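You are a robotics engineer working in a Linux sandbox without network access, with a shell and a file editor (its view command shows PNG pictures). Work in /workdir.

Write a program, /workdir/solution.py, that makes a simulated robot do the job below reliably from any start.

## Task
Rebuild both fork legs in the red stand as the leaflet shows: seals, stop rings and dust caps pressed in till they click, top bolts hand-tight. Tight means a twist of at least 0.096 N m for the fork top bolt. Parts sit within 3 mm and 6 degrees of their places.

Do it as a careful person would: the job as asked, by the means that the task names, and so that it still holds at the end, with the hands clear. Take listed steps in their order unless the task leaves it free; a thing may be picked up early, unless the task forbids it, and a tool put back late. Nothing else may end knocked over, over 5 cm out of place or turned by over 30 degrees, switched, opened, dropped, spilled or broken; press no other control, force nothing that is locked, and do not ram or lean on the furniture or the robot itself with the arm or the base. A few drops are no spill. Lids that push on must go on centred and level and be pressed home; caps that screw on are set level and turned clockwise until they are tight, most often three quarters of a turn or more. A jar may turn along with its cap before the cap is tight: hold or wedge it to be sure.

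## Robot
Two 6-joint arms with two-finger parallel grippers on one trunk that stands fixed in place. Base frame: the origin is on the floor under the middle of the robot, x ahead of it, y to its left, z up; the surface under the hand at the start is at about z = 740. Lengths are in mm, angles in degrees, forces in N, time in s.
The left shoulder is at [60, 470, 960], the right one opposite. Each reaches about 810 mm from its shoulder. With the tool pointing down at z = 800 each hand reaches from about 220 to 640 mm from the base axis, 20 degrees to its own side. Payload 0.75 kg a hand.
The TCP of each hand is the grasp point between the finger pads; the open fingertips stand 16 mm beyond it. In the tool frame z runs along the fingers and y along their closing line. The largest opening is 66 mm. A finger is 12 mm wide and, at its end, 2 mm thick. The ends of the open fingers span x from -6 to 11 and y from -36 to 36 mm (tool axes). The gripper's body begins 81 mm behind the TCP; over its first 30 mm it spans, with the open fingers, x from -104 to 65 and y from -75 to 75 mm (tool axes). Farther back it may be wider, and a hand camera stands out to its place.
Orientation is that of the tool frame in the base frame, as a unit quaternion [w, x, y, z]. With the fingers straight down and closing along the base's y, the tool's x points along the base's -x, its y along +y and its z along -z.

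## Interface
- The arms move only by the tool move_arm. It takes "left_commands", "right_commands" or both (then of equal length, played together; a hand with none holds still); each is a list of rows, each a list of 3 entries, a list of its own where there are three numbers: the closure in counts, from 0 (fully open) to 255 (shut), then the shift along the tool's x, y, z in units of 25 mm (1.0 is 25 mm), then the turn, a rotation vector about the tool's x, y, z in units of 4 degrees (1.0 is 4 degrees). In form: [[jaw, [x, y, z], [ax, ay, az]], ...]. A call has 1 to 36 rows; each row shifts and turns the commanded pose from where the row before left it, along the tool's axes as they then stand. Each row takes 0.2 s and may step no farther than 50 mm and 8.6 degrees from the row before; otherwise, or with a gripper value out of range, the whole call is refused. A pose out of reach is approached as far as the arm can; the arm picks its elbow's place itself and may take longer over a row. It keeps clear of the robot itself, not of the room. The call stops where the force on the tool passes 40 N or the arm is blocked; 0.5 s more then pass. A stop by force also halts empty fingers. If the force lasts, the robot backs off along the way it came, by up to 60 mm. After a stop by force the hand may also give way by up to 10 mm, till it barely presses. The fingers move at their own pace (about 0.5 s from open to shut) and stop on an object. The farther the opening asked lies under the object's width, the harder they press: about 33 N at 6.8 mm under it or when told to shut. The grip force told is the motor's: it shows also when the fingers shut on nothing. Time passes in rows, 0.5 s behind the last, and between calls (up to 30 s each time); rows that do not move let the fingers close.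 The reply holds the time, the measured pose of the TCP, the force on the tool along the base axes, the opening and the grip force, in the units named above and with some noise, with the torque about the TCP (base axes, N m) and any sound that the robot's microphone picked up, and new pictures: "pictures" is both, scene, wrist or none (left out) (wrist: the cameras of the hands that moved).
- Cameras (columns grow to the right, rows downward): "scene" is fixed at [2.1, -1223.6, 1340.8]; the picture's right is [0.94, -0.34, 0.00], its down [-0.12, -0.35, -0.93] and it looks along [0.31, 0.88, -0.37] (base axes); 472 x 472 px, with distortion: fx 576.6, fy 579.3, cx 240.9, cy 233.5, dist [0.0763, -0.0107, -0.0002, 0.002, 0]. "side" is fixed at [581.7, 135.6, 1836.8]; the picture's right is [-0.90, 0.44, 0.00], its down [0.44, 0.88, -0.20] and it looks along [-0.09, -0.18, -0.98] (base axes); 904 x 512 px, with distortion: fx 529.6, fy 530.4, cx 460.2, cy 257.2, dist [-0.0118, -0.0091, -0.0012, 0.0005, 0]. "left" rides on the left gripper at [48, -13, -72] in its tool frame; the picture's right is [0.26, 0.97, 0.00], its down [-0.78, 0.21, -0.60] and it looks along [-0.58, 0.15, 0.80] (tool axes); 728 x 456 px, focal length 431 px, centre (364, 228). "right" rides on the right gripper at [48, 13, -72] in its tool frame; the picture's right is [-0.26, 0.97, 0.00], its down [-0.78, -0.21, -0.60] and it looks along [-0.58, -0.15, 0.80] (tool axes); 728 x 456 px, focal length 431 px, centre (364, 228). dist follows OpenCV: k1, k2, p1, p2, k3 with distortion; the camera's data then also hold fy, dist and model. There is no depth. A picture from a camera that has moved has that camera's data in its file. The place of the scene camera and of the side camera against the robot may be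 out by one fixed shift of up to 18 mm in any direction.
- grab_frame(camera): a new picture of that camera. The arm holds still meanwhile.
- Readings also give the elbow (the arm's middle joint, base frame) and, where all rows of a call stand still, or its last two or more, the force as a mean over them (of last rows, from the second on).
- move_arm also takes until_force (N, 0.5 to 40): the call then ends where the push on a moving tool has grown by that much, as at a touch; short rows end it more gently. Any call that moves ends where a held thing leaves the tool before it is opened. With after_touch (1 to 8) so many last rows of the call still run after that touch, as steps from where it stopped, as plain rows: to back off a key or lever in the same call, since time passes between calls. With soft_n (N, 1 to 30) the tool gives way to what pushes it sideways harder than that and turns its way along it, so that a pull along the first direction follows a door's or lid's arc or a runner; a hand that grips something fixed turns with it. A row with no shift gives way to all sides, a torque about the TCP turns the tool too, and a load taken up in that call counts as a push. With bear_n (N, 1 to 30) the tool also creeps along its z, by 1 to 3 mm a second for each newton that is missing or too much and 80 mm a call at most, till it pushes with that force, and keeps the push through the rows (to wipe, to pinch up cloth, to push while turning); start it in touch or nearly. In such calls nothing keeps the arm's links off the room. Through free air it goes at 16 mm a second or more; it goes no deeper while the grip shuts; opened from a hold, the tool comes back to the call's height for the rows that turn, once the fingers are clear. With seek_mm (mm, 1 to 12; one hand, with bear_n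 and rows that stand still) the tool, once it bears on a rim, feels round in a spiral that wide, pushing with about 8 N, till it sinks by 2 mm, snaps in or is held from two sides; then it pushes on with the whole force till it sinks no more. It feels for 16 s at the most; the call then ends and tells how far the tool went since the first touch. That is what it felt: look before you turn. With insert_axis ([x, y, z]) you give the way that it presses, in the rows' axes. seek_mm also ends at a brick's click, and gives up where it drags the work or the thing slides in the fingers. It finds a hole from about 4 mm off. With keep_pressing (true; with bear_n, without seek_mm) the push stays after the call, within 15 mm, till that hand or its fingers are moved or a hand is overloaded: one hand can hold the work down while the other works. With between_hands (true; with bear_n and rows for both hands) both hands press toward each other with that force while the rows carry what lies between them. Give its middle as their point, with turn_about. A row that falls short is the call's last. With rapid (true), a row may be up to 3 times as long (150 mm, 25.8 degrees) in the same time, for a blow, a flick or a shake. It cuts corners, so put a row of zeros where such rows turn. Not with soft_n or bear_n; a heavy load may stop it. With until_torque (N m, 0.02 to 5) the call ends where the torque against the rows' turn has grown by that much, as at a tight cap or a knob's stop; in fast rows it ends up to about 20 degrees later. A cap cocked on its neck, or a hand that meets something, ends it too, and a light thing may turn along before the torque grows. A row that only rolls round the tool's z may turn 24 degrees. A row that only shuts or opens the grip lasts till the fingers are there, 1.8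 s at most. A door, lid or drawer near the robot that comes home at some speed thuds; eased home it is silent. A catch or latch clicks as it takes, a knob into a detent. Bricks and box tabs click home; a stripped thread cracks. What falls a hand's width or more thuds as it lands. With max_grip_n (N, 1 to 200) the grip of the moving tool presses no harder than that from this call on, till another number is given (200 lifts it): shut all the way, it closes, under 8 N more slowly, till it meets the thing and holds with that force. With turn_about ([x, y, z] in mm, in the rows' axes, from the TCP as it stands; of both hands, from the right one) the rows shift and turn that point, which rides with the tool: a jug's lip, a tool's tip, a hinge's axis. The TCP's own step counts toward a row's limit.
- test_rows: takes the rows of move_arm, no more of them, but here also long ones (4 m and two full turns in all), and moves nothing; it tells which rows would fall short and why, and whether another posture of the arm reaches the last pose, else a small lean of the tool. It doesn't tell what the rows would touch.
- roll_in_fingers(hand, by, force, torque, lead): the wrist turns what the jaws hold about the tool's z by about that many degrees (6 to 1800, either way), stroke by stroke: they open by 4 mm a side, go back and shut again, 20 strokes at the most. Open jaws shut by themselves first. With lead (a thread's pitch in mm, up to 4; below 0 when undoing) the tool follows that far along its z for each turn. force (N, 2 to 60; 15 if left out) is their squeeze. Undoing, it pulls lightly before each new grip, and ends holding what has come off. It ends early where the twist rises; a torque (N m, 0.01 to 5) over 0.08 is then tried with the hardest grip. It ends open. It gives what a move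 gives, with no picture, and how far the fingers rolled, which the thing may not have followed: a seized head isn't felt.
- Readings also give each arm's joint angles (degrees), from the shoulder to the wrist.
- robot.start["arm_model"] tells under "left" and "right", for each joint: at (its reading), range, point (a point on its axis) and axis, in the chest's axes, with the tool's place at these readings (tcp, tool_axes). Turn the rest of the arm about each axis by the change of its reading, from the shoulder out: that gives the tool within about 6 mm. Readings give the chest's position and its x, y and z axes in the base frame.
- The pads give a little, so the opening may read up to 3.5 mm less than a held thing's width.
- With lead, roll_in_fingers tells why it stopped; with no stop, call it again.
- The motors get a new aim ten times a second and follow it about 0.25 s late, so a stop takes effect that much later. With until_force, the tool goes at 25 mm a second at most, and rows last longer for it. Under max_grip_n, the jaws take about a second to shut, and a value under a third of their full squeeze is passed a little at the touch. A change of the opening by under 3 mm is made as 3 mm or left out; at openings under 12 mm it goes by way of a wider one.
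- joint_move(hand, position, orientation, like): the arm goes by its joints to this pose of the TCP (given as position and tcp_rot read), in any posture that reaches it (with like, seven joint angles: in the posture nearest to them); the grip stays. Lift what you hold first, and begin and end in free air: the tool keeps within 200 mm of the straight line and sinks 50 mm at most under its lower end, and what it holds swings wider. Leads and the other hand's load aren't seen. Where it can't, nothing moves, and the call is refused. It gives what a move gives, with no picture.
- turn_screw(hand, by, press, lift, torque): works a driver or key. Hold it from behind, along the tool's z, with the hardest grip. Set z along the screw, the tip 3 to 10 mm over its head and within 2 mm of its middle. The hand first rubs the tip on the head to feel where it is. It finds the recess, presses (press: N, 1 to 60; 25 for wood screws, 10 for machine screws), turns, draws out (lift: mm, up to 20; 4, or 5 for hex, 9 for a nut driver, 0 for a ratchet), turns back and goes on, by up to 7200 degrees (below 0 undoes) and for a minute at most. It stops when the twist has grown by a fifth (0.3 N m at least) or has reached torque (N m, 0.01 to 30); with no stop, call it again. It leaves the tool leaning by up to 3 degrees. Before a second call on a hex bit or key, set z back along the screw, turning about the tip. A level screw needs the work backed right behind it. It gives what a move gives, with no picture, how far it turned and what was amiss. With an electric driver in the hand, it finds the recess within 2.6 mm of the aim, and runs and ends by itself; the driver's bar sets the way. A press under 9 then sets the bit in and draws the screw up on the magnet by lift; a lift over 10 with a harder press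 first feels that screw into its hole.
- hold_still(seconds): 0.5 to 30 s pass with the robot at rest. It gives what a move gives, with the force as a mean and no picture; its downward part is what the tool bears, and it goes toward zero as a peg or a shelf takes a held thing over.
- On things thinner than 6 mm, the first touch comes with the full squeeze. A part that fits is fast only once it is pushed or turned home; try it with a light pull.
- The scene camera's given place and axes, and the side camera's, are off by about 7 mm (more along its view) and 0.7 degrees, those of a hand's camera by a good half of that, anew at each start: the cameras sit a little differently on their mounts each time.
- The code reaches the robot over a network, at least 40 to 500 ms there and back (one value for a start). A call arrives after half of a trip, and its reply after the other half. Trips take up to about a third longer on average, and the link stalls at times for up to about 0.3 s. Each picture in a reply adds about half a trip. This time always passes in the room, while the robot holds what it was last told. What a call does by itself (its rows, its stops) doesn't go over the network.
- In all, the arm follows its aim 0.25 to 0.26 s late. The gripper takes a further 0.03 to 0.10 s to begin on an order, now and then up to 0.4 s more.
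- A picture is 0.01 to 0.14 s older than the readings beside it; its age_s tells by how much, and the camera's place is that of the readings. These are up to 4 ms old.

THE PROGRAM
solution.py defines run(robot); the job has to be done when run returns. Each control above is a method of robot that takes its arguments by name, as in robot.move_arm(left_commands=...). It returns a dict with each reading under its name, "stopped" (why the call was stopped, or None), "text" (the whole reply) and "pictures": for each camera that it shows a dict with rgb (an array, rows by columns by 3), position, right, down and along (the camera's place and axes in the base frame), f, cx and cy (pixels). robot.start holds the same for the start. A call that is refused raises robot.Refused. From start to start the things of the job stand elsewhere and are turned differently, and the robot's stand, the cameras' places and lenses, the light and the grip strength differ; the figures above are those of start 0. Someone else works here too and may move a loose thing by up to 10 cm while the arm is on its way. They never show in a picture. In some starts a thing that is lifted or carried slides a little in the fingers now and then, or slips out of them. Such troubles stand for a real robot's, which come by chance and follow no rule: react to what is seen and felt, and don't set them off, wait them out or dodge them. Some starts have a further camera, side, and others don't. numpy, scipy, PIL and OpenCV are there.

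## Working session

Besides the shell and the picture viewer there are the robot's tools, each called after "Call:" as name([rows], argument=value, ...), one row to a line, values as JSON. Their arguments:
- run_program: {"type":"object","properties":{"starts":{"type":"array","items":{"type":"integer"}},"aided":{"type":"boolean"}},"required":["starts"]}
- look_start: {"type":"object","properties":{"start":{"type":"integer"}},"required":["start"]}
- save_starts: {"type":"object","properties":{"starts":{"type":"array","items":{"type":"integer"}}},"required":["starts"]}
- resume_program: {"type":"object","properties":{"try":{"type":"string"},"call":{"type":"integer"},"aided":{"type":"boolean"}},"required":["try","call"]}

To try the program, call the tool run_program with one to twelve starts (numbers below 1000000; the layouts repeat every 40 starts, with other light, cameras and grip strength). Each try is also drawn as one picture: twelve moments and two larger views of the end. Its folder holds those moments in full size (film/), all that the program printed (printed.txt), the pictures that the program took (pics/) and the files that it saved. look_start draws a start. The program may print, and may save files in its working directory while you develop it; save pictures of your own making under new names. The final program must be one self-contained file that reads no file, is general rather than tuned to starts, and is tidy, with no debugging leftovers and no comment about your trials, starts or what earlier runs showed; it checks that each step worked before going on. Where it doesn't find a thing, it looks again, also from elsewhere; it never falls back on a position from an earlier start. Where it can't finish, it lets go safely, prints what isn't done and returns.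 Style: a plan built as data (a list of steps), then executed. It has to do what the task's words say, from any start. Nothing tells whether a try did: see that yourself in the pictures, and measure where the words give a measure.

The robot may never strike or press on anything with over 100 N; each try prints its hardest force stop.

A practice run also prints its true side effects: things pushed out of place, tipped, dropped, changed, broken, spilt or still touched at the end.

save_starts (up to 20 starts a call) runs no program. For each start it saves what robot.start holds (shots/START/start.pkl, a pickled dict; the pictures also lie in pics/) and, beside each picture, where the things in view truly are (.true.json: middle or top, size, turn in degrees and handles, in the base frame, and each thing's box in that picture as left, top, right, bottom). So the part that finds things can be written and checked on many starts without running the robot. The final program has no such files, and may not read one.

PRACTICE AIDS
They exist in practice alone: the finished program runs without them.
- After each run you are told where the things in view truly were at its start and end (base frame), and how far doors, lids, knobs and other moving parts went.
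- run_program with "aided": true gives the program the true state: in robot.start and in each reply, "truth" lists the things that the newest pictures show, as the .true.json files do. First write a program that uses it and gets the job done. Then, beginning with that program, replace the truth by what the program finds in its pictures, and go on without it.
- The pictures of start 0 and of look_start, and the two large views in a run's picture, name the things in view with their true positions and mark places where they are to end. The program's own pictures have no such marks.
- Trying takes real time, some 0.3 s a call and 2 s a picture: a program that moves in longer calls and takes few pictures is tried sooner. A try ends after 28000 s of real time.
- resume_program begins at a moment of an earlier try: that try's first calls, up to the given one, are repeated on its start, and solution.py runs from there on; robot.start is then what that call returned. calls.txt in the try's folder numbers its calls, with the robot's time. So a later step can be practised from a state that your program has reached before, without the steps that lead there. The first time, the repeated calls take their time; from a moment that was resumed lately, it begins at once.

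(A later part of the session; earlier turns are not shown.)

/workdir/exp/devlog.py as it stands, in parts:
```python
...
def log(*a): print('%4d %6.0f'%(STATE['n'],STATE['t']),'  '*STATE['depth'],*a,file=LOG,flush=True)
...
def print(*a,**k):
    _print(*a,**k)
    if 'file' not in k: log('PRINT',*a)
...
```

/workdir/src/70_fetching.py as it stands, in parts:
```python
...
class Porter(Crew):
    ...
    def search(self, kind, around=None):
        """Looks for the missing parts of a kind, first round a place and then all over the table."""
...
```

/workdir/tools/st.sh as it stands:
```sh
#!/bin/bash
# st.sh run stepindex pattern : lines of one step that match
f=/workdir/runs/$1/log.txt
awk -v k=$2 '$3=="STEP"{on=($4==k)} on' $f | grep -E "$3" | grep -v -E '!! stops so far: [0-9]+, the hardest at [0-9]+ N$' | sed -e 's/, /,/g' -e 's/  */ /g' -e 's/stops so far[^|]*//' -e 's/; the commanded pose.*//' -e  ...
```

```bash
cd /workdir; timeout 100 python3 tools/capent.py 04 05 | cut -c1-230 | grep -E '4[3-5]\.[0-9]/(1[0-9]|[5-9])\.' | head -20; ls exp tools; cat src/20_world.py | head -90
```

```text
start0 lF e1.4 z-1.0 41.9/2.3>41.9 (t1 e0.4 z-1.1) | lF e0.6 z-0.8 41.9/2.7>41.9 (t2 e1.0 z0.2) | rT e1.0 z-3.0 44.1/11.1>44.1 (t1 e0.5 z-6.7) [22]
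start1 rF e0.9 z-2.0 42.0/3.3>42.0 (t6 e0.8 z-0.6) | rF e0.7 z-2.4 42.0/3.1>42.0 (t3 e0.3 z-0.2) | rT e0.6 z-5.3 44.1/10.9>44.1 (t4 e0.4 z-7.3) [4]
start19 lF e0.9 z-1.1 41.8/2.6>41.8 (t5 e0.6 z-1.1) | lF e1.4 z-3.9 41.8/2.9>41.8 (t2 e0.8 z-1.6) | lT e0.6 z-3.8 44.0/10.1>44.0 (t1 e0.8 z-8.0) [15]
start25 rF e0.7 z-1.6 42.0/3.2>42.0 (t2 e0.6 z-1.6) | rF e0.6 z-0.9 42.0/3.3>42.0 (t3 e0.4 z-1.4) | rT e1.0 z-3.7 42.0/2.6>42.0 (t2 e1.6 z-3.6) | lT e1.0 z-1.7 44.1/14.6>44.1 (t4 e1.8 z-3.8) [14]
start7 rF e0.6 z-1.4 42.2/2.9>42.2 (t5 e0.6 z-0.3) | rF e0.3 z-2.6 42.2/3.2>42.2 (t6 e0.1 z0.9) | rT e1.5 z-2.9 41.8/2.8>41.8 (t5 e2.6 z-6.3) | lT e0.5 z-3.7 44.1/11.7>44.1 (t2 e1.7 z-6.4) | lT e0.6 z-5.8 44.1/12.5>44.1 (t5 e1.6 z
start12 rF e0.7 z2.8 42.0/3.4>42.0 (t2 e3.4 z1.0) | rT e0.1 z-0.5 42.0/3.2>42.0 (t2 e0.3 z-0.7) | lT e1.0 z0.2 42.0/3.0>42.0 (t1 e0.9 z0.2) | lT e0.9 z0.1 44.2/13.7>44.2 (t2 e0.9 z-0.5) [7]
start19 lT e0.8 z2.9 42.0/3.1>42.0 (t1 e0.2 z-0.5) | lT e0.7 z2.5 44.2/12.9>44.2 (t1 e0.7 z0.7) [2]
start28 rF e2.3 z5.4 42.2/3.3>42.2 (t3 e3.1 z3.9) | rF e0.9 z2.8 42.2/3.0>42.2 (t1 e1.8 z1.3) | rT e0.3 z3.3 42.2/3.2>42.2 (t1 e0.4 z2.9) | rT e0.2 z5.5 43.7/17.8>43.7 (t1 e0.9 z2.2) | rT e0.4 z-0.9 43.7/14.4>43.7 (t1 e0.7 z-2.3) 
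start43 lT e0.5 z3.6 42.2/3.5>42.2 (t1 e0.4 z2.1) | rT e0.3 z2.9 41.8/3.2>41.8 (t0 e0.7 z3.5) | rT e0.5 z2.0 44.4/13.2>44.4 (t0 e0.4 z0.9) | rT e0.7 z2.5 44.0/12.5>44.0 (t1 e0.8 z1.5) | rT e0.8 z2.5 44.0/13.0>44.0 (t1 e0.7 z1.0) [
start44 rT e0.3 z0.2 42.0/3.0>42.0 (t1 e0.3 z-0.2) | rT e0.5 z0.3 44.0/13.4>44.0 (t1 e0.4 z0.4) | lT e0.6 z4.7 42.0/3.5>42.0 (t2 e0.6 z4.3) | lT e0.4 z0.9 44.0/14.5>44.0 (t1 e0.6 z-0.6) | lT e0.6 z-0.5 44.0/13.3>44.0 (t1 e0.7 z-0.
start50 rT e0.7 z3.5 41.6/4.2>41.6 (t1 e0.2 z-0.5) | rF e0.3 z2.1 43.9/12.7>43.9 (t1 e1.0 z1.5) | rT e0.4 z2.5 43.9/12.4>43.9 (t1 e0.4 z1.7) | rT e0.5 z1.9 43.9/12.2>43.9 (t1 e0.2 z-1.6) [4]
start59 lT e0.3 z2.9 40.8/4.9>40.8 (t2 e1.0 z1.4) | lF e0.8 z1.9 43.9/15.8>43.9 (t1 e1.0 z0.1) | lT e0.6 z0.8 43.9/15.9>43.9 (t1 e0.8 z0.5) | lT e0.7 z3.1 43.7/14.9>43.7 (t1 e0.5 z0.2) | rT e0.5 z0.0 42.0/3.4>42.0 (t2 e0.6 z0.7) [
start114 lF e1.2 z4.9 40.7/5.5>44.8 (t2 e2.6 z0.2) | lT e1.0 z-3.2 44.0/15.3>44.0 (t1 e0.3 z-6.9) | rT e0.5 z1.8 41.1/5.7>44.4 (t5 e0.9 z-3.7) [3]
start87 rF e2.2 z4.3 40.0/6.9>44.2 (t3 e1.3 z-0.1) | rT e0.6 z-6.7 43.9/18.0>43.9 (t1 e0.6 z-6.6) [2]
exp:
body.py
devlog.py
e1.py
e10.py
e11.py
e12.py
e13.py
e14.py
e15.py
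e16.py
e17.py
e18.py
e19.py
e2.py
e20.py
e21.py
e22.py
e23.py
e24.py
e25.py
e26.py
e3.py
e4.py
e5.py
e6.py
e7.py
e8.py
e9.py
h.py
s1.py

tools:
__pycache__
armfit.py
build.py
caltest.py
capent.py
capstat.py
defl.py
defl2.py
defl3.py
dev.py
dryrun.py
ed.py
fakebot.py
gauge.py
kin.py
kitfit.py
layouts.py
lg.sh
lib.py
meas.py
mont.py
nudges.py
ortho.py
oval.py
reach.py
rec.py
satur.py
screw.py
sfm.py
show.py
st.sh
state.py
strip.py
surveys.py
t1.py
t2.py
track.py
truths.py
# ---------------------------------------------------------------------------------------------------- the kit

TABLE, TRAY, RIM, TUBE_TOP, TABLE_EDGE = 740.0, 749.0, 961.0, 1066.0, 244.0
TRAY_LOW, TRAY_HIGH = np.array([290.0, -380]), np.array([600.0, 380])
LEG = {hand: np.array([465.0, 60 * SIDE[hand], 0]) for hand in HANDS}
HOLDERS = {"washer": (327, 135, 763.6), "ring": (327, 270, 763.6), "damper": (394, 180, 761), "spring": (504, 200, 764),
           "tube": (564, 225.5, 768)}
DRIVER_HOME = np.array([335.0, 0, 779])

# Boxes as (least x, most x, least y, most y, top); those of the second list stand on both sides of the stand.
BOXES = [(150, 1300, -1000, 1000, TABLE), (290, 600, -380, 380, TRAY), (400, 530, -100, 100, 761),
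         (440, 490, -98, 98, 800), (420, 510, -78, 78, 915),
         (622, 900, -700, -45, 780), (640, 900, -700, -45, 840), (667, 900, -700, -45, 900), (695, 900, -700, -45, 1015)]
PAIRED_BOXES = [(290, 600, 380, 390, 767), (382, 406, 139, 151, 758), (382, 406, 194, 206, 758), (490, 518, 154, 166, 760),
                (490, 518, 234, 246, 760), (547, 581, 129, 141, 763), (547, 581, 309, 321, 763)]
BOXES += PAIRED_BOXES + [(x0, x1, -y1, -y0, top) for x0, x1, y0, y1, top in PAIRED_BOXES]


def floor_at(xy):
    return np.where(np.all((xy[..., :2] > TRAY_LOW) & (xy[..., :2] < TRAY_HIGH), -1), TRAY, TABLE)


def holder_pose(kind, hand):
    """Where the kit keeps a part: rings flat on their posts, rods level with their tops pointing outward."""
    return frame(np.multiply(HOLDERS[kind], [1, SIDE[hand], 1]), about(0, 0 if kind in ("washer", "ring") else -90 * SIDE[hand]))


@dataclass(eq=False)
class Part:
    kind: str
    pose: np.ndarray

    @property
    def shape(self):
        return SHAPES[self.kind]

    @property
    def place(self):
        return self.pose[:3, 3]


class Room:
    """What the arms have to keep clear of: boxes, upright columns and the loose parts.

    homes are the poses at which parts are kept or were put down, as long as none has been lifted from there.
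    """
    FAR = 110.0

    def __init__(self):
        self.parts = []
        self.homes = [Part("driver", frame(DRIVER_HOME))]
        self.homes += [Part(kind, holder_pose(kind, hand)) for kind in HOLDERS for hand in HANDS]
        self.columns = {(hand, "leg"): (LEG[hand], 24, RIM) for hand in HANDS}
        self.columns.update({(hand, kind): (holder_pose(kind, hand)[:3, 3], SHAPES[kind].radius - 1, 762)
                             for hand in HANDS for kind in ("washer", "ring")})
        self.put_robot(np.zeros(3))

    def put_robot(self, origin):
        self.boxes = BOXES + [(origin[0] - 300, origin[0] + 187, origin[1] - 640, origin[1] + 640, 835)]
        self.columns.update({(hand, "foot"): (origin + SHOULDER[hand], 110, 910) for hand in HANDS})

    def distance(self, points, skip=()):
        """Distance of each point from the nearest thing, up to FAR."""
        flat = points.reshape(-1, 3).astype(np.float32)
        order = np.argsort(flat[:, 2])
        x, y, z = flat[order].T.copy()
        nearest = np.full(len(z), self.FAR, np.float32)

        def meet(count, *gaps):
            outside = np.sqrt(sum(np.maximum(gap, 0) ** 2 for gap in gaps))
            nearest[:count] = np.minimum(nearest[:count], outside + np.minimum(np.maximum.reduce(gaps), 0))

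        for x0, x1, y0, y1, top in self.boxes:
            n = np.searchsorted(z, top + self.FAR)
            meet(n, np.maximum(x0 - x[:n], x[:n] - x1), np.maximum(y0 - y[:n], y[:n] - y1), z[:n] - top)
        for name, (centre, radius, top) in self.columns.items():
            n = np.searchsorted(z, top + self.FAR) * (name not in skip)
            meet(n, np.hypot(x[:n] - centre[0], y[:n] - centre[1]) - radius, z[:n] - top)
        for part in self.parts:
            n = np.searchsorted(z, part.place[2] + 30 + self.FAR) * (part not in skip)
            local = carry(inverse(part.pose), flat[order[:n]])
            meet(n, norm(local[:, :2]) - part.shape.radius, np.abs(local[:, 2]) - part.shape.top)
        result = np.empty_like(nearest)
        result[order] = nearest
        return result.reshape(points.shape[:-1])
```

```bash
cd /workdir; for d in runs/04*_start28 runs/05*_start28 runs/04*_start43 runs/05*_start43 runs/04*_start44 runs/05*_start44 runs/0[45]*_start50 runs/0[45]*_start59 runs/0[45]*_start87 runs/0[45]*_start114; do [ -f $d/log.txt ] && python3 - $d <<'E'
import re,sys
L=open(sys.argv[1]+'/log.txt').read().split('\n'); kind=None; prev=None; n=0
for i,l in enumerate(L):
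    w=l.split()
    if len(w)>5 and w[2]=='STEP': kind=w[5]; prev=None
    m=re.search(r'gap ([\d.]+)(?:/| force )([\d.]+)',l)
    if kind=='cap' and m and ('held' in l or 'set_gap' in l):
        rigid=float(m[2])>9 and float(m[1])>43
        if rigid and prev and not prev[0] and n<2:
            n+=1
            f=lambda s:re.sub(r'\| q \[.*?\]','',re.sub(' +',' ',s.replace(', ',',')))[:170]
            print(sys.argv[1][5:]); print('  ',f(prev[1])); 
            for k in L[prev[2]+1:i]:
                if re.search('push|settle|!!',k): print('     ',f(k))
            print('  ',f(l))
        prev=(rigid,l,i)
E
done
```

```text
044_start28
    388 1170 set_gap right 46.50 -> None gap 47.1 force 0.1
    389 1171 set_gap right 41.50 -> None gap 43.7 force 17.8
044_start28
    440 1332 set_gap right 46.50 -> None gap 46.7 force 0.1
    441 1333 set_gap right 41.50 -> None gap 43.7 force 14.6
051_start43
    971 2728 set_gap right 46.50 -> None gap 46.9 force 0.1
    972 2730 set_gap right 41.50 -> None gap 44.4 force 13.3
051_start43
   1028 2872 set_gap right 46.50 -> None gap 46.9 force 0.1
   1029 2874 set_gap right 41.50 -> None gap 44.0 force 12.9
051_start44
    360 1013 set_gap right 46.50 -> None gap 47.0 force 0.0
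    361 1014 set_gap right 41.50 -> None gap 44.0 force 13.2
051_start44
   1036 2978 set_gap left 46.50 -> None gap 47.0 force 0.0
   1037 2979 set_gap left 41.50 -> None gap 44.0 force 13.6
051_start50
    367 1292 set_gap right 46.50 -> None gap 46.5 force 0.0
    368 1294 set_gap right 41.50 -> None gap 43.9 force 12.0
051_start50
    409 1398 set_gap right 46.50 -> None gap 46.8 force 0.1
    410 1400 set_gap right 41.50 -> None gap 43.9 force 12.4
051_start59
    409 1055 set_gap left 46.50 -> None gap 47.0 force 0.4
    410 1057 set_gap left 41.50 -> None gap 43.9 force 15.6
051_start59
    457 1156 set_gap left 46.50 -> None gap 47.0 force 0.1
    458 1158 set_gap left 41.50 -> None gap 43.7 force 14.8
052_start87
    412 1159 set_gap right 46.50 -> None gap 47.1 force 0.0
    413 1161 set_gap right 40.60 -> None gap 43.9 force 18.0
052_start114
    135 442 dip 4 -> None point [465.5,60.9,1065.4]  gap 44.8/0.3 F [3,-3,2] held [465.7,60.7,1073.9]^[0.9,-1.2,57.3]
       137 444 push [2,0,1] z1065.2 [0,-1,1] z1064.7
    139 447 set_gap left 40.60 -> None gap 43.7 force 14.4
```

```bash
cd /workdir; python3 - <<'E'
import re,sys,glob
for d in sorted(glob.glob('runs/04[4-9]*/log.txt')+glob.glob('runs/05*/log.txt')):
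    L=open(d).read().split('\n'); kind=None; out=[]; place=''
    for i,l in enumerate(L):
        w=l.split()
        if len(w)>5 and w[2]=='STEP':
            kind=w[5]
            if kind=='cap': out.append('\n   ')
        if kind!='cap': continue
        m=re.search(r'> take \w+ cap@(\[.*?\])\^(\[.*?\])',l)
        if m: place=[round(x) for x in eval(m[1])]; ax=eval(m[2])
        m=re.search(r'plan_pick.*tilt (\d+) roll (\d+)',l)
        if m: tr=m[1]+'/'+m[2]
        if 'set_gap' in l and '46.50' in l and i+1<len(L):
            m=re.search(r'set_gap \w+ ([\d.]+) -> None gap ([\d.]+) force ([\d.]+)',L[i+1])
            if m: out.append('%s z%.0f %s %s/%s;'%(str(place).replace(' ',''),ax[2],tr,m[2],m[3]))
    s=''.join(out)
    rows=[r for r in s.split('\n') if r.count(';')>1]
    for r in rows: print(d[5:-8],r.strip()[:200])
E
```

```text
044_start12 [447,169,758] z57 46/180 42.0/3.1;[469,62,1075] z52 58/180 44.2/14.3;
044_start28 [463,-60,1074] z56 54/180 43.7/17.8;[466,-59,1071] z56 62/180 43.7/14.6;
051_start43 [327,-335,758] z57 46/180 41.8/3.3;[467,-62,1072] z55 50/180 44.4/13.3;[466,-63,1072] z56 54/180 44.0/12.9;[464,-60,1071] z56 50/180 44.0/13.2;
051_start44 [327,-335,758] z57 46/180 42.0/2.9;[467,-62,1070] z56 50/180 44.0/13.2;
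051_start44 [376,355,757] z57 54/0 42.5/6.0;[464,62,1071] z55 62/180 44.0/13.6;[465,61,1068] z57 62/180 44.0/13.7;
051_start50 [385,-349,757] z57 46/180 41.6/4.1;[466,-60,1068] z56 62/180 43.9/12.0;[466,-61,1069] z56 58/180 43.9/12.4;
051_start59 [463,60,1070] z55 50/180 43.9/15.6;[467,60,1070] z55 50/180 43.7/14.8;
052_start109 [393,-417,748] z57 42/180 41.0/4.9;[465,-61,1075] z53 62/180 43.5/15.8;[466,-58,1073] z53 54/180 41.3/0.7;[467,-59,1076] z57 58/180 41.0/0.0;
052_start109 [465,-61,1078] z46 66/0 41.0/0.1;[465,-58,1074] z54 58/0 41.0/0.1;
052_start92 [447,169,758] z57 50/0 41.0/4.7;[466,63,1070] z54 58/180 43.9/16.6;[463,62,1075] z57 58/180 43.5/14.6;[420,300,758] z57 50/180 41.6/4.2;
057_start161 [308,355,758] z57 54/0 51.5/1.2;[308,355,758] z57 50/180 41.1/3.6;
057_start164 [376,354,759] z57 54/0 41.9/3.2;[376,354,759] z57 74/180 43.5/3.2;
057_start168 [378,343,758] z57 54/0 42.8/2.0;[419,300,758] z57 50/180 44.2/0.9;
057_start170 [385,-349,758] z57 54/0 41.6/3.8;[420,-300,758] z57 54/0 41.0/3.4;
057_start171 [357,353,758] z57 54/0 43.4/1.3;[357,353,758] z57 54/0 44.8/3.4;[380,320,758] z57 58/0 40.3/1.5;
057_start173 [360,-462,748] z57 42/180 41.9/3.7;[360,-462,748] z57 42/0 44.1/3.5;[440,-240,758] z57 42/180 42.8/1.4;
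057_start182 [389,-351,757] z57 50/0 45.0/0.7;[420,-300,758] z57 54/0 43.1/1.5;[420,-300,758] z57 54/0 42.8/2.3;
```

```bash
cd /workdir; python3 - <<'E'
import re,sys,glob
f=lambda s:re.sub(r'\| q \[.*?\]| bases.*','',re.sub(' +',' ',s.replace(', ',',')))
for d in sorted(glob.glob('runs/05[67]*/log.txt')):
    L=open(d).read().split('\n'); kind=None
    for i,l in enumerate(L):
        w=l.split()
        if len(w)>5 and w[2]=='STEP': kind=w[5]
        if kind=='cap' and '< lower' in l:
            g=[k for k in L[i-8:i] if '< gauge' in k][-1]
            m=re.search(r'held (\[.*?\])\^(\[.*?\]) tip (\[.*?\])',g); t=eval(m[3]); a=eval(m[2])
            q=[k for k in L[i-14:i] if ' dip ' in k][-1]
            s='%s %s tip %.1f,%.1f,%.1f ax %.0f,%.0f F%s %s %s %s'%(d[14:17],'l' if t[1]>0 else 'r',t[0]-465,t[1]-(60 if t[1]>0 else -60),t[2]-1066,a[0],a[1],re.search(r'F (\[.*?\])',q)[1].replace(' ',''),re.search(r'gap (\S+)',q)[1],'>'.join(re.search(r'gap ([\d.]+) force ([\d.]+)',k.split('->')[1]).expand(r'\1/\2') for k in L[i-3:i] if 'set_gap' in k),w[-1][0])
            if w[-1]=='False':
                n=[k for k in L[i:i+25] if '< gauge' in k or 'PRINT' in k][0]
                m=re.search(r'-> (\w+) held (\[.*?\])\^(\[.*?\]).*?(TRUE.*tilt \d+|$)',f(n))
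                s+=' => '+(m[1]+m[3]+m[4] if m else 'LOST')
            else:
                n=[k for k in L[i:i+60] if '< find_cap' in k][:1]; s+=' '+(n[0].split()[-1] if n else '')
            print(s)
E
```

```text
161 r tip -0.3,-0.7,-0.3 ax -1,2 F[-6,-9,-5] 42.1/3.1 45.0/0.1>35.1/0.1 T True
161 l tip -0.2,-0.9,-1.5 ax 2,2 F[4,-3,2] 41.9/3.0 45.8/0.0>35.9/0.1 T True
164 r tip -0.5,-0.5,-0.4 ax -0,0 F[-5,-6,-4] 41.6/3.8 45.8/0.0>43.8/3.4 F => True[-3.8,-8.4,56.6]
164 r tip 0.2,0.5,-2.0 ax 5,2 F[-4,-4,-5] 43.8/3.8 46.7/0.0>33.9/0.1 T True
164 l tip -0.9,0.2,0.0 ax 5,-2 F[-2,2,-2] 41.9/3.1 46.1/0.0>42.2/1.1 F => LOST
168 r tip 0.5,-0.2,-1.0 ax 3,2 F[-4,-4,-5] 42.8/1.9 45.8/0.0>44.2/3.6 F => True[4.0,1.8,57.1]
168 r tip -0.2,-0.6,-3.7 ax 3,3 F[1,1,1] 44.2/3.6 47.8/0.0>35.0/0.1 T True
168 l tip -0.1,-0.1,-0.1 ax -4,3 F[2,-3,1] 42.6/1.4 45.8/0.0>44.6/3.8 F => True[-16.1,15.7,52.7]TRUE [463.0,62.0,1090.0] tilt 22
170 r tip -1.1,-0.1,0.5 ax 1,1 F[1,1,0] 41.8/3.2 45.8/0.0>35.7/0.0 T True
171 r tip 0.3,-0.3,-0.6 ax 0,1 F[-6,-6,-5] 41.7/3.5 45.6/0.0>35.8/0.1 T True
171 l tip 0.6,0.0,-1.5 ax 2,-2 F[0,0,0] 43.4/2.0 46.5/0.1>44.8/3.4 F => True[8.6,-10.0,55.8]TRUE [468.0,59.0,1091.0] tilt 14
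173 r tip 0.7,-0.2,-0.5 ax 0,1 F[5,3,3] 42.0/3.7 46.0/0.1>42.9/2.8 F => LOST
173 r tip 0.5,0.3,-0.4 ax -0,3 F[0,0,0] 42.8/2.0 45.8/0.0>35.7/0.1 T True
173 l tip 0.0,-1.1,-1.5 ax 2,-0 F[10,-12,8] 42.3/3.0 45.1/0.0>36.3/0.1 T True
182 r tip 0.5,-0.3,-4.5 ax -6,-2 F[-5,-3,-5] 44.0/1.3 47.1/0.1>44.6/3.3 F => True[-5.4,-3.1,57.0]
182 r tip -0.2,0.0,0.5 ax 1,1 F[4,2,1] 43.1/1.8 46.2/0.4>44.6/3.3 F => True[2.7,6.0,56.9]
189 r tip 0.3,0.2,-1.1 ax 1,-0 F[-2,0,-1] 42.5/1.7 45.9/0.1>35.5/0.1 T True
189 l tip 0.5,-0.2,-1.3 ax 0,-1 F[1,-1,-1] 43.3/1.1 46.2/0.1>36.3/0.0 T True
```

```bash
cd /workdir; W=150 tools/st.sh 057_start170 4 'enter|lower|dip|PRINT|!!|< gauge|rise|settle|glide' | sed -e 's/held \[[^]]*\]//' | sed -n '4,42p'
```

```text
117  glide right miss [-0.1,0.5,-1.7] gap 41.8/3.6 F [-2,-1,-4] ^[-0,-1.1]
117  rise right 45 gap 41.8/3.6 F [-2,-1,-4] ^[-0,-1.1]
122  < gauge -> True ^[3.5,2.6] tip [462.7,-59.1,1089] TRUE far
123  glide right miss [-0.8,1,-3.1] gap 41.8/3.6 F [13,8,3] ^[0.1,0.3]
124  < gauge -> True ^[0.2,0.2] tip [464,-59.3,1069.5] TRUE far
126  settle right -> True 2 calls,miss [0.2,0.2,0] above 3.9
127  < gauge -> True ^[-0,0.8] tip [464.1,-60.6,1070.3] TRUE far
127  > enter (right left) 0.00
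128  dip 7.29 point [464.9,-61.7,1069.8] gap 41.8/3.7 F [-2,-1,-2] ^[-0.2,1]
129  dip 4 point [464.7,-61.9,1068.9] gap 41.8/3.1 F [-7,-5,-6] ^[-0.1,1.1]
130  < gauge -> True ^[0.7,1.7] tip [464.8,-61.5,1069.4] TRUE far
130  < enter -> False
131  glide right miss [-0.7,-0.5,0] gap 41.8/3.6 F [-3,-3,-6] ^[0.7,1.7]
131  rise right 18.57 gap 41.8/3.6 F [-3,-3,-6] ^[0.7,1.7]
132  < gauge -> True ^[-0.2,1.1] tip [464.2,-62.3,1088.7] TRUE far
133  glide right miss [0,0,2.5] gap 41.8/3.8 F [3,0,-2] ^[-0.3,0.1]
134  < gauge -> True ^[0.7,0.4] tip [464.6,-59.8,1075.5] TRUE far
138  settle right -> True 4 calls,miss [0.2,-0.2,0] above 7.1
139  < gauge -> True ^[-0.1,0.5] tip [464,-60.2,1073.2] TRUE far
139  > enter (right left) 0.20
140  dip 10.21 point [464.3,-60,1068.6] gap 41.8/4.1 F [0,-1,0] ^[0.1,0.7]
141  dip 4 point [464.7,-60,1068.9] gap 41.8/3.8 F [7,4,2] ^[0,0.7]
142  < gauge -> True ^[0.1,0.5] tip [464.8,-60.1,1068.7] TRUE far
142  < enter -> False
143  glide right miss [-0.1,-0.9,-0.9] gap 41.8/3.6 F [-1,-2,-4] ^[0.1,0.5]
143  rise right 19.26 gap 41.8/3.6 F [-1,-2,-4] ^[0.1,0.5]
144  < gauge -> True ^[0.1,0.6] tip [464.6,-60.8,1087.7] TRUE far
145  glide right miss [-0.3,0.4,-1.4] gap 41.8/3.6 F [-4,-3,-6] ^[0.2,0.1]
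146  < gauge -> True ^[0.2,0.1] tip [464.4,-59.5,1071.5] TRUE far
150  settle right -> True 4 calls,miss [0.2,0.2,0] above 5.5
151  < gauge -> True ^[0.2,0.3] tip [464.2,-60.5,1071.8] TRUE far
151  > enter (right left) 0.40
152  dip 8.82 point [464.8,-59.6,1070.5] gap 41.8/4.2 F [-5,-3,-4] ^[0,0.3]
153  dip 4 point [464,-60.7,1069] gap 41.8/4.1 F [-8,-7,-6] ^[0.4,0.6]
154  < gauge -> True ^[0.4,0.6] tip [464.2,-60.7,1069.2] TRUE far
154  < enter -> False
155  glide right miss [0.1,-0.6,-1] gap 41.8/3.8 F [0,-1,-3] ^[0.4,0.6]
155  rise right 18.81 gap 41.8/3.8 F [0,-1,-3] ^[0.4,0.6]
156  < gauge -> True ^[0.4,0.3] tip [463.9,-61.1,1087.3] TRUE far
```

```bash
cd /workdir; grep -n -E 'STEP 12' runs/057_start170/log.txt; awk '$3=="STEP"{on=($4==12)} on' runs/057_start170/log.txt | grep -E 'travel|rise|fold|PRINT|!!|glide|plan_pick|bring|lead_in|lower' | sed -e 's/, /,/g' -e 's/  */ /g' -e 's/(left hand): the force.*//' -e 's/ -> None//' | cut -c1-170 | head -50
```

```text
505: 280    793  STEP 12 left tube
 280 793 plan_pick left tube@[564.0,225.5,768.0]^[0.0,57.3,0.0] -> cost 20.6 gap 35 tilt 82 roll 180 
 282 804 travel right | q [-1,-26,95,1,75,-1] gap 65.8/0.1 F [5,0,8] miss [-1.2,-1.0,0.3,1.1,-0.0,-0.8]
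 282 804 plan_pick left tube@[564.0,225.5,768.0]^[0.0,57.3,0.0] -> cost 20.6 gap 35 tilt 82 roll 180 
 283 809 travel left | q [-28,47,69,20,26,53] gap 35.0/0.1 F [-5,2,1] miss [-0.4,0.5,-0.1,-0.3,0.2,0.3]
 285 813 glide left miss [-2.2,-2.4,-3.4] | q [-27,56,58,19,28,55] gap 35.0/0.1 F [-4,2,1]
 287 817 glide left miss [-0.0,-1.6,-0.7] | q [-27,64,47,17,30,58] gap 35.0/0.1 F [9,-5,0]
 291 824 !! stopped in row 10 
 291 824 > fold_in left
 293 836 < fold_in | q [-26,64,40,57,83,2] gap 25.4/32.6 F [-27,14,0] held [525.1,420.4,841.5]^[-50.3,21.9,16.7]
 293 836 rise left 45 | q [-26,64,40,57,83,2] gap 25.4/32.6 F [-27,14,0] held [525.1,420.4,841.5]^[-50.3,21.9,16.7]
 294 837 > lead_in left
 294 837 > bring_over left
 295 839 !! stopped in row 6 
 296 842 !! stopped in row 9 
 297 844 !! stopped in row 8 
 298 846 !! stopped in row 8 
 299 849 !! stopped in row 12 
 300 851 !! stopped in row 9 
 301 854 !! stopped in row 10 
 302 856 !! stopped in row 7 
 302 856 PRINT left leg,tube in,gold end down: the left arm does not get on
 302 856 > lead_in left
 302 856 > bring_over left
 303 859 !! stopped in row 14 
 304 861 !! stopped in row 7 
 305 863 !! stopped in row 7 
 306 866 !! stopped in row 10 
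 307 868 !! stopped in row 9 
 315 924 travel left | q [-49,37,53,75,28,107] gap 25.4/33.0 F [-9,12,-7] held [465.6,58.9,1116.6]^[-0.2,-0.8,57.3] miss [-0.1,0.5,-0.6,-0.2,0.3,1.0]
 316 930 travel right | q [26,36,79,94,46,-24] gap 65.8/0.1 F [-2,-1,0] miss [0.2,0.4,0.2,-0.2,0.0,0.0]
 316 930 < bring_over -> (left right) 
 318 934 glide left miss [2.5,0.6,0.4] | q [-49,37,56,82,27,99] gap 25.4/34.1 F [3,-2,-3] held [467.7,60.6,1098.5]^[-0.4,0.1,57.3]
 339 972 glide left miss [-1.0,1.8,7.1] | q [-49,37,61,90,26,89] gap 25.4/33.4 F [1,-2,-3] held [464.1,61.6,1078.2]^[-0.3,0.5,57.3]
 344 979 > lower left
 345 982 glide left miss [-1.4,2.1,10.3] | q [-49,37,63,95,27,83] gap 25.4/33.2 F [-3,1,-3] held [463.7,61.9,1063.9]^[-0.4,0.7,57.3]
 345 982 < lower -> False 
 346 986 glide left miss [0.6,0.8,-2.3] | q [-49,36,56,80,28,100] gap 25.4/33.2 F [1,0,-8] held [464.3,62.8,1110.7]^[-0.3,0.5,57.3]
 346 986 rise left 49.08 | q [-49,36,56,80,28,100] gap 25.4/33.2 F [1,0,-8] held [464.3,62.8,1110.7]^[-0.3,0.5,57.3]
 348 990 glide left miss [-1.5,3.1,10.5] | q [-49,36,56,79,28,101] gap 25.4/33.5 F [-6,8,-6] held [463.8,62.9,1108.7]^[-0.7,0.6,57.3]
```

```bash
cd /workdir/tools; cat rec.py | head -40; grep -E '^ 14[0-2] ' ../runs/057_start170/log.txt | cut -c1-220; grep -E '^ 12[0-2] ' ../runs/057_start170/log.txt | cut -c1-220
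```

```text
from dev import *
def record(run,ids=None):
    V={}
    with open(f'/workdir/runs/{run}/record.pkl','rb') as f:
        while True:
            try: s=pickle.load(f)
            except Exception: break
            if ids is None or s['id'] in ids:
                v=fake(cv2.imdecode(s['png'],1),s['camera'],s['mount'],s['gap'],s['other_tool'],s['other_gap']); v.s=s; v.id=s['id']; V[s['id']]=v
    return V
def crop(v,centre,size=40,px=300,gamma=.75):
    uv=v.project(np.array([centre],float))[0]; d=norm(v.camera[:3,3]-centre); r=size*430/d
    M=np.array([[px/2/r,0,px/2-uv[0]*px/2/r],[0,px/2/r,px/2-uv[1]*px/2/r]])
    im=cv2.warpAffine((255*(v.rgb/255.)**gamma).astype(np.uint8),M,(px,px),flags=cv2.INTER_CUBIC)
    cv2.putText(im,'v%d n%d'%(v.id,v.s['n']),(3,14),0,.45,(255,255,0),1); return im
if __name__=='__main__':
    run=sys.argv[1]; c=[float(x) for x in sys.argv[2].split(',')]; ids=[int(x) for x in sys.argv[3:]]
    V=record(run,ids); mont([crop(V[i],np.array(c[:3]),*c[3:4]) if c[0] else cv2.resize(V[i].rgb,None,fx=.6,fy=.6,interpolation=cv2.INTER_AREA) for i in ids],4 if c[0] else 3,'/workdir/view/a.png')
 140    484       dip 10.21 -> None point [464.3, -60.0, 1068.6] | q [33, 28, 61, -4, 35, 0] gap 41.8/4.1 F [0, -1, 0] held [464.4, -59.9, 1077.1]^[0.1, 0.7, 57.3]
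 141    486       dip 4 -> None point [464.7, -60.0, 1068.9] | q [33, 28, 61, -4, 35, 0] gap 41.8/3.8 F [7, 4, 2] held [464.7, -59.9, 1077.4]^[0.0, 0.7, 57.3]
 141    486      > gauge (right left)
 142    487           fit (v62 v63) cap moved [0.3, 0.1, -0.0] turn 0.3 share 0.57 227
 142    487         find_in_hand right -> True held [464.8, -60.0, 1077.6]^[0.1, 0.5, 57.3] tip [464.8, -60.1, 1069.1] TRUE far bases [-2.6, -0.6, 1.8] [-1.0, 1.5, -1.4]
 142    487      < gauge -> True held [464.9, -60.0, 1077.2]^[0.1, 0.5, 57.3] tip [464.8, -60.1, 1068.7] TRUE far bases [-2.5, -0.6, 1.5] [-1.1, 1.5, -1.7]
 142    487    < enter -> False 
 120    442       travel right -> None | q [34, 31, 50, -3, 47, -1] gap 41.8/3.6 F [16, 12, 8] held [463.6, -58.2, 1096.5]^[0.1, 0.8, 57.3] miss [0.4, 0.2, 0.4, -1.1, 0.0, 0.6]
 121    449       travel left -> None | q [-41, 45, 54, -93, 18, 144] gap 65.9/0.1 F [3, -2, 0] miss [-0.3, 0.3, 0.1, -0.2, 0.3, 0.4]
 121    449    < bring_over -> (right left) 
 121    449    > gauge (right left)
 122    450         fit (v48) tube top moved [2.2, 0.3, -1.7] turn 0.0 share 0.66 55
 122    450         fit (v49) tube top moved [1.0, -1.3, 1.3] turn 0.0 share 0.94 90
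 122    450         fit (v48 v49) cap moved [1.9, 0.6, -1.2] turn 4.1 share 0.59 256
 122    450       find_in_hand right -> True held [463.2, -58.7, 1097.3]^[3.5, 2.8, 57.1] tip [462.7, -59.1, 1088.9] TRUE far bases [-2.2, -0.3, 1.7] [-1.0, 1.3, -1.3]
 122    450    < gauge -> True held [463.3, -58.7, 1097.4]^[3.5, 2.6, 57.1] tip [462.7, -59.1, 1089.0] TRUE far bases [-2.5, -0.4, 1.8] [-1.2, 1.7, -1.5]
```

```bash
cd /workdir/tools; OMP_NUM_THREADS=1 timeout 100 python3 rec.py 057_start170 465,-60,1070,35 48 49 60 61 62 63 70 71
```

```text
(no output)
```

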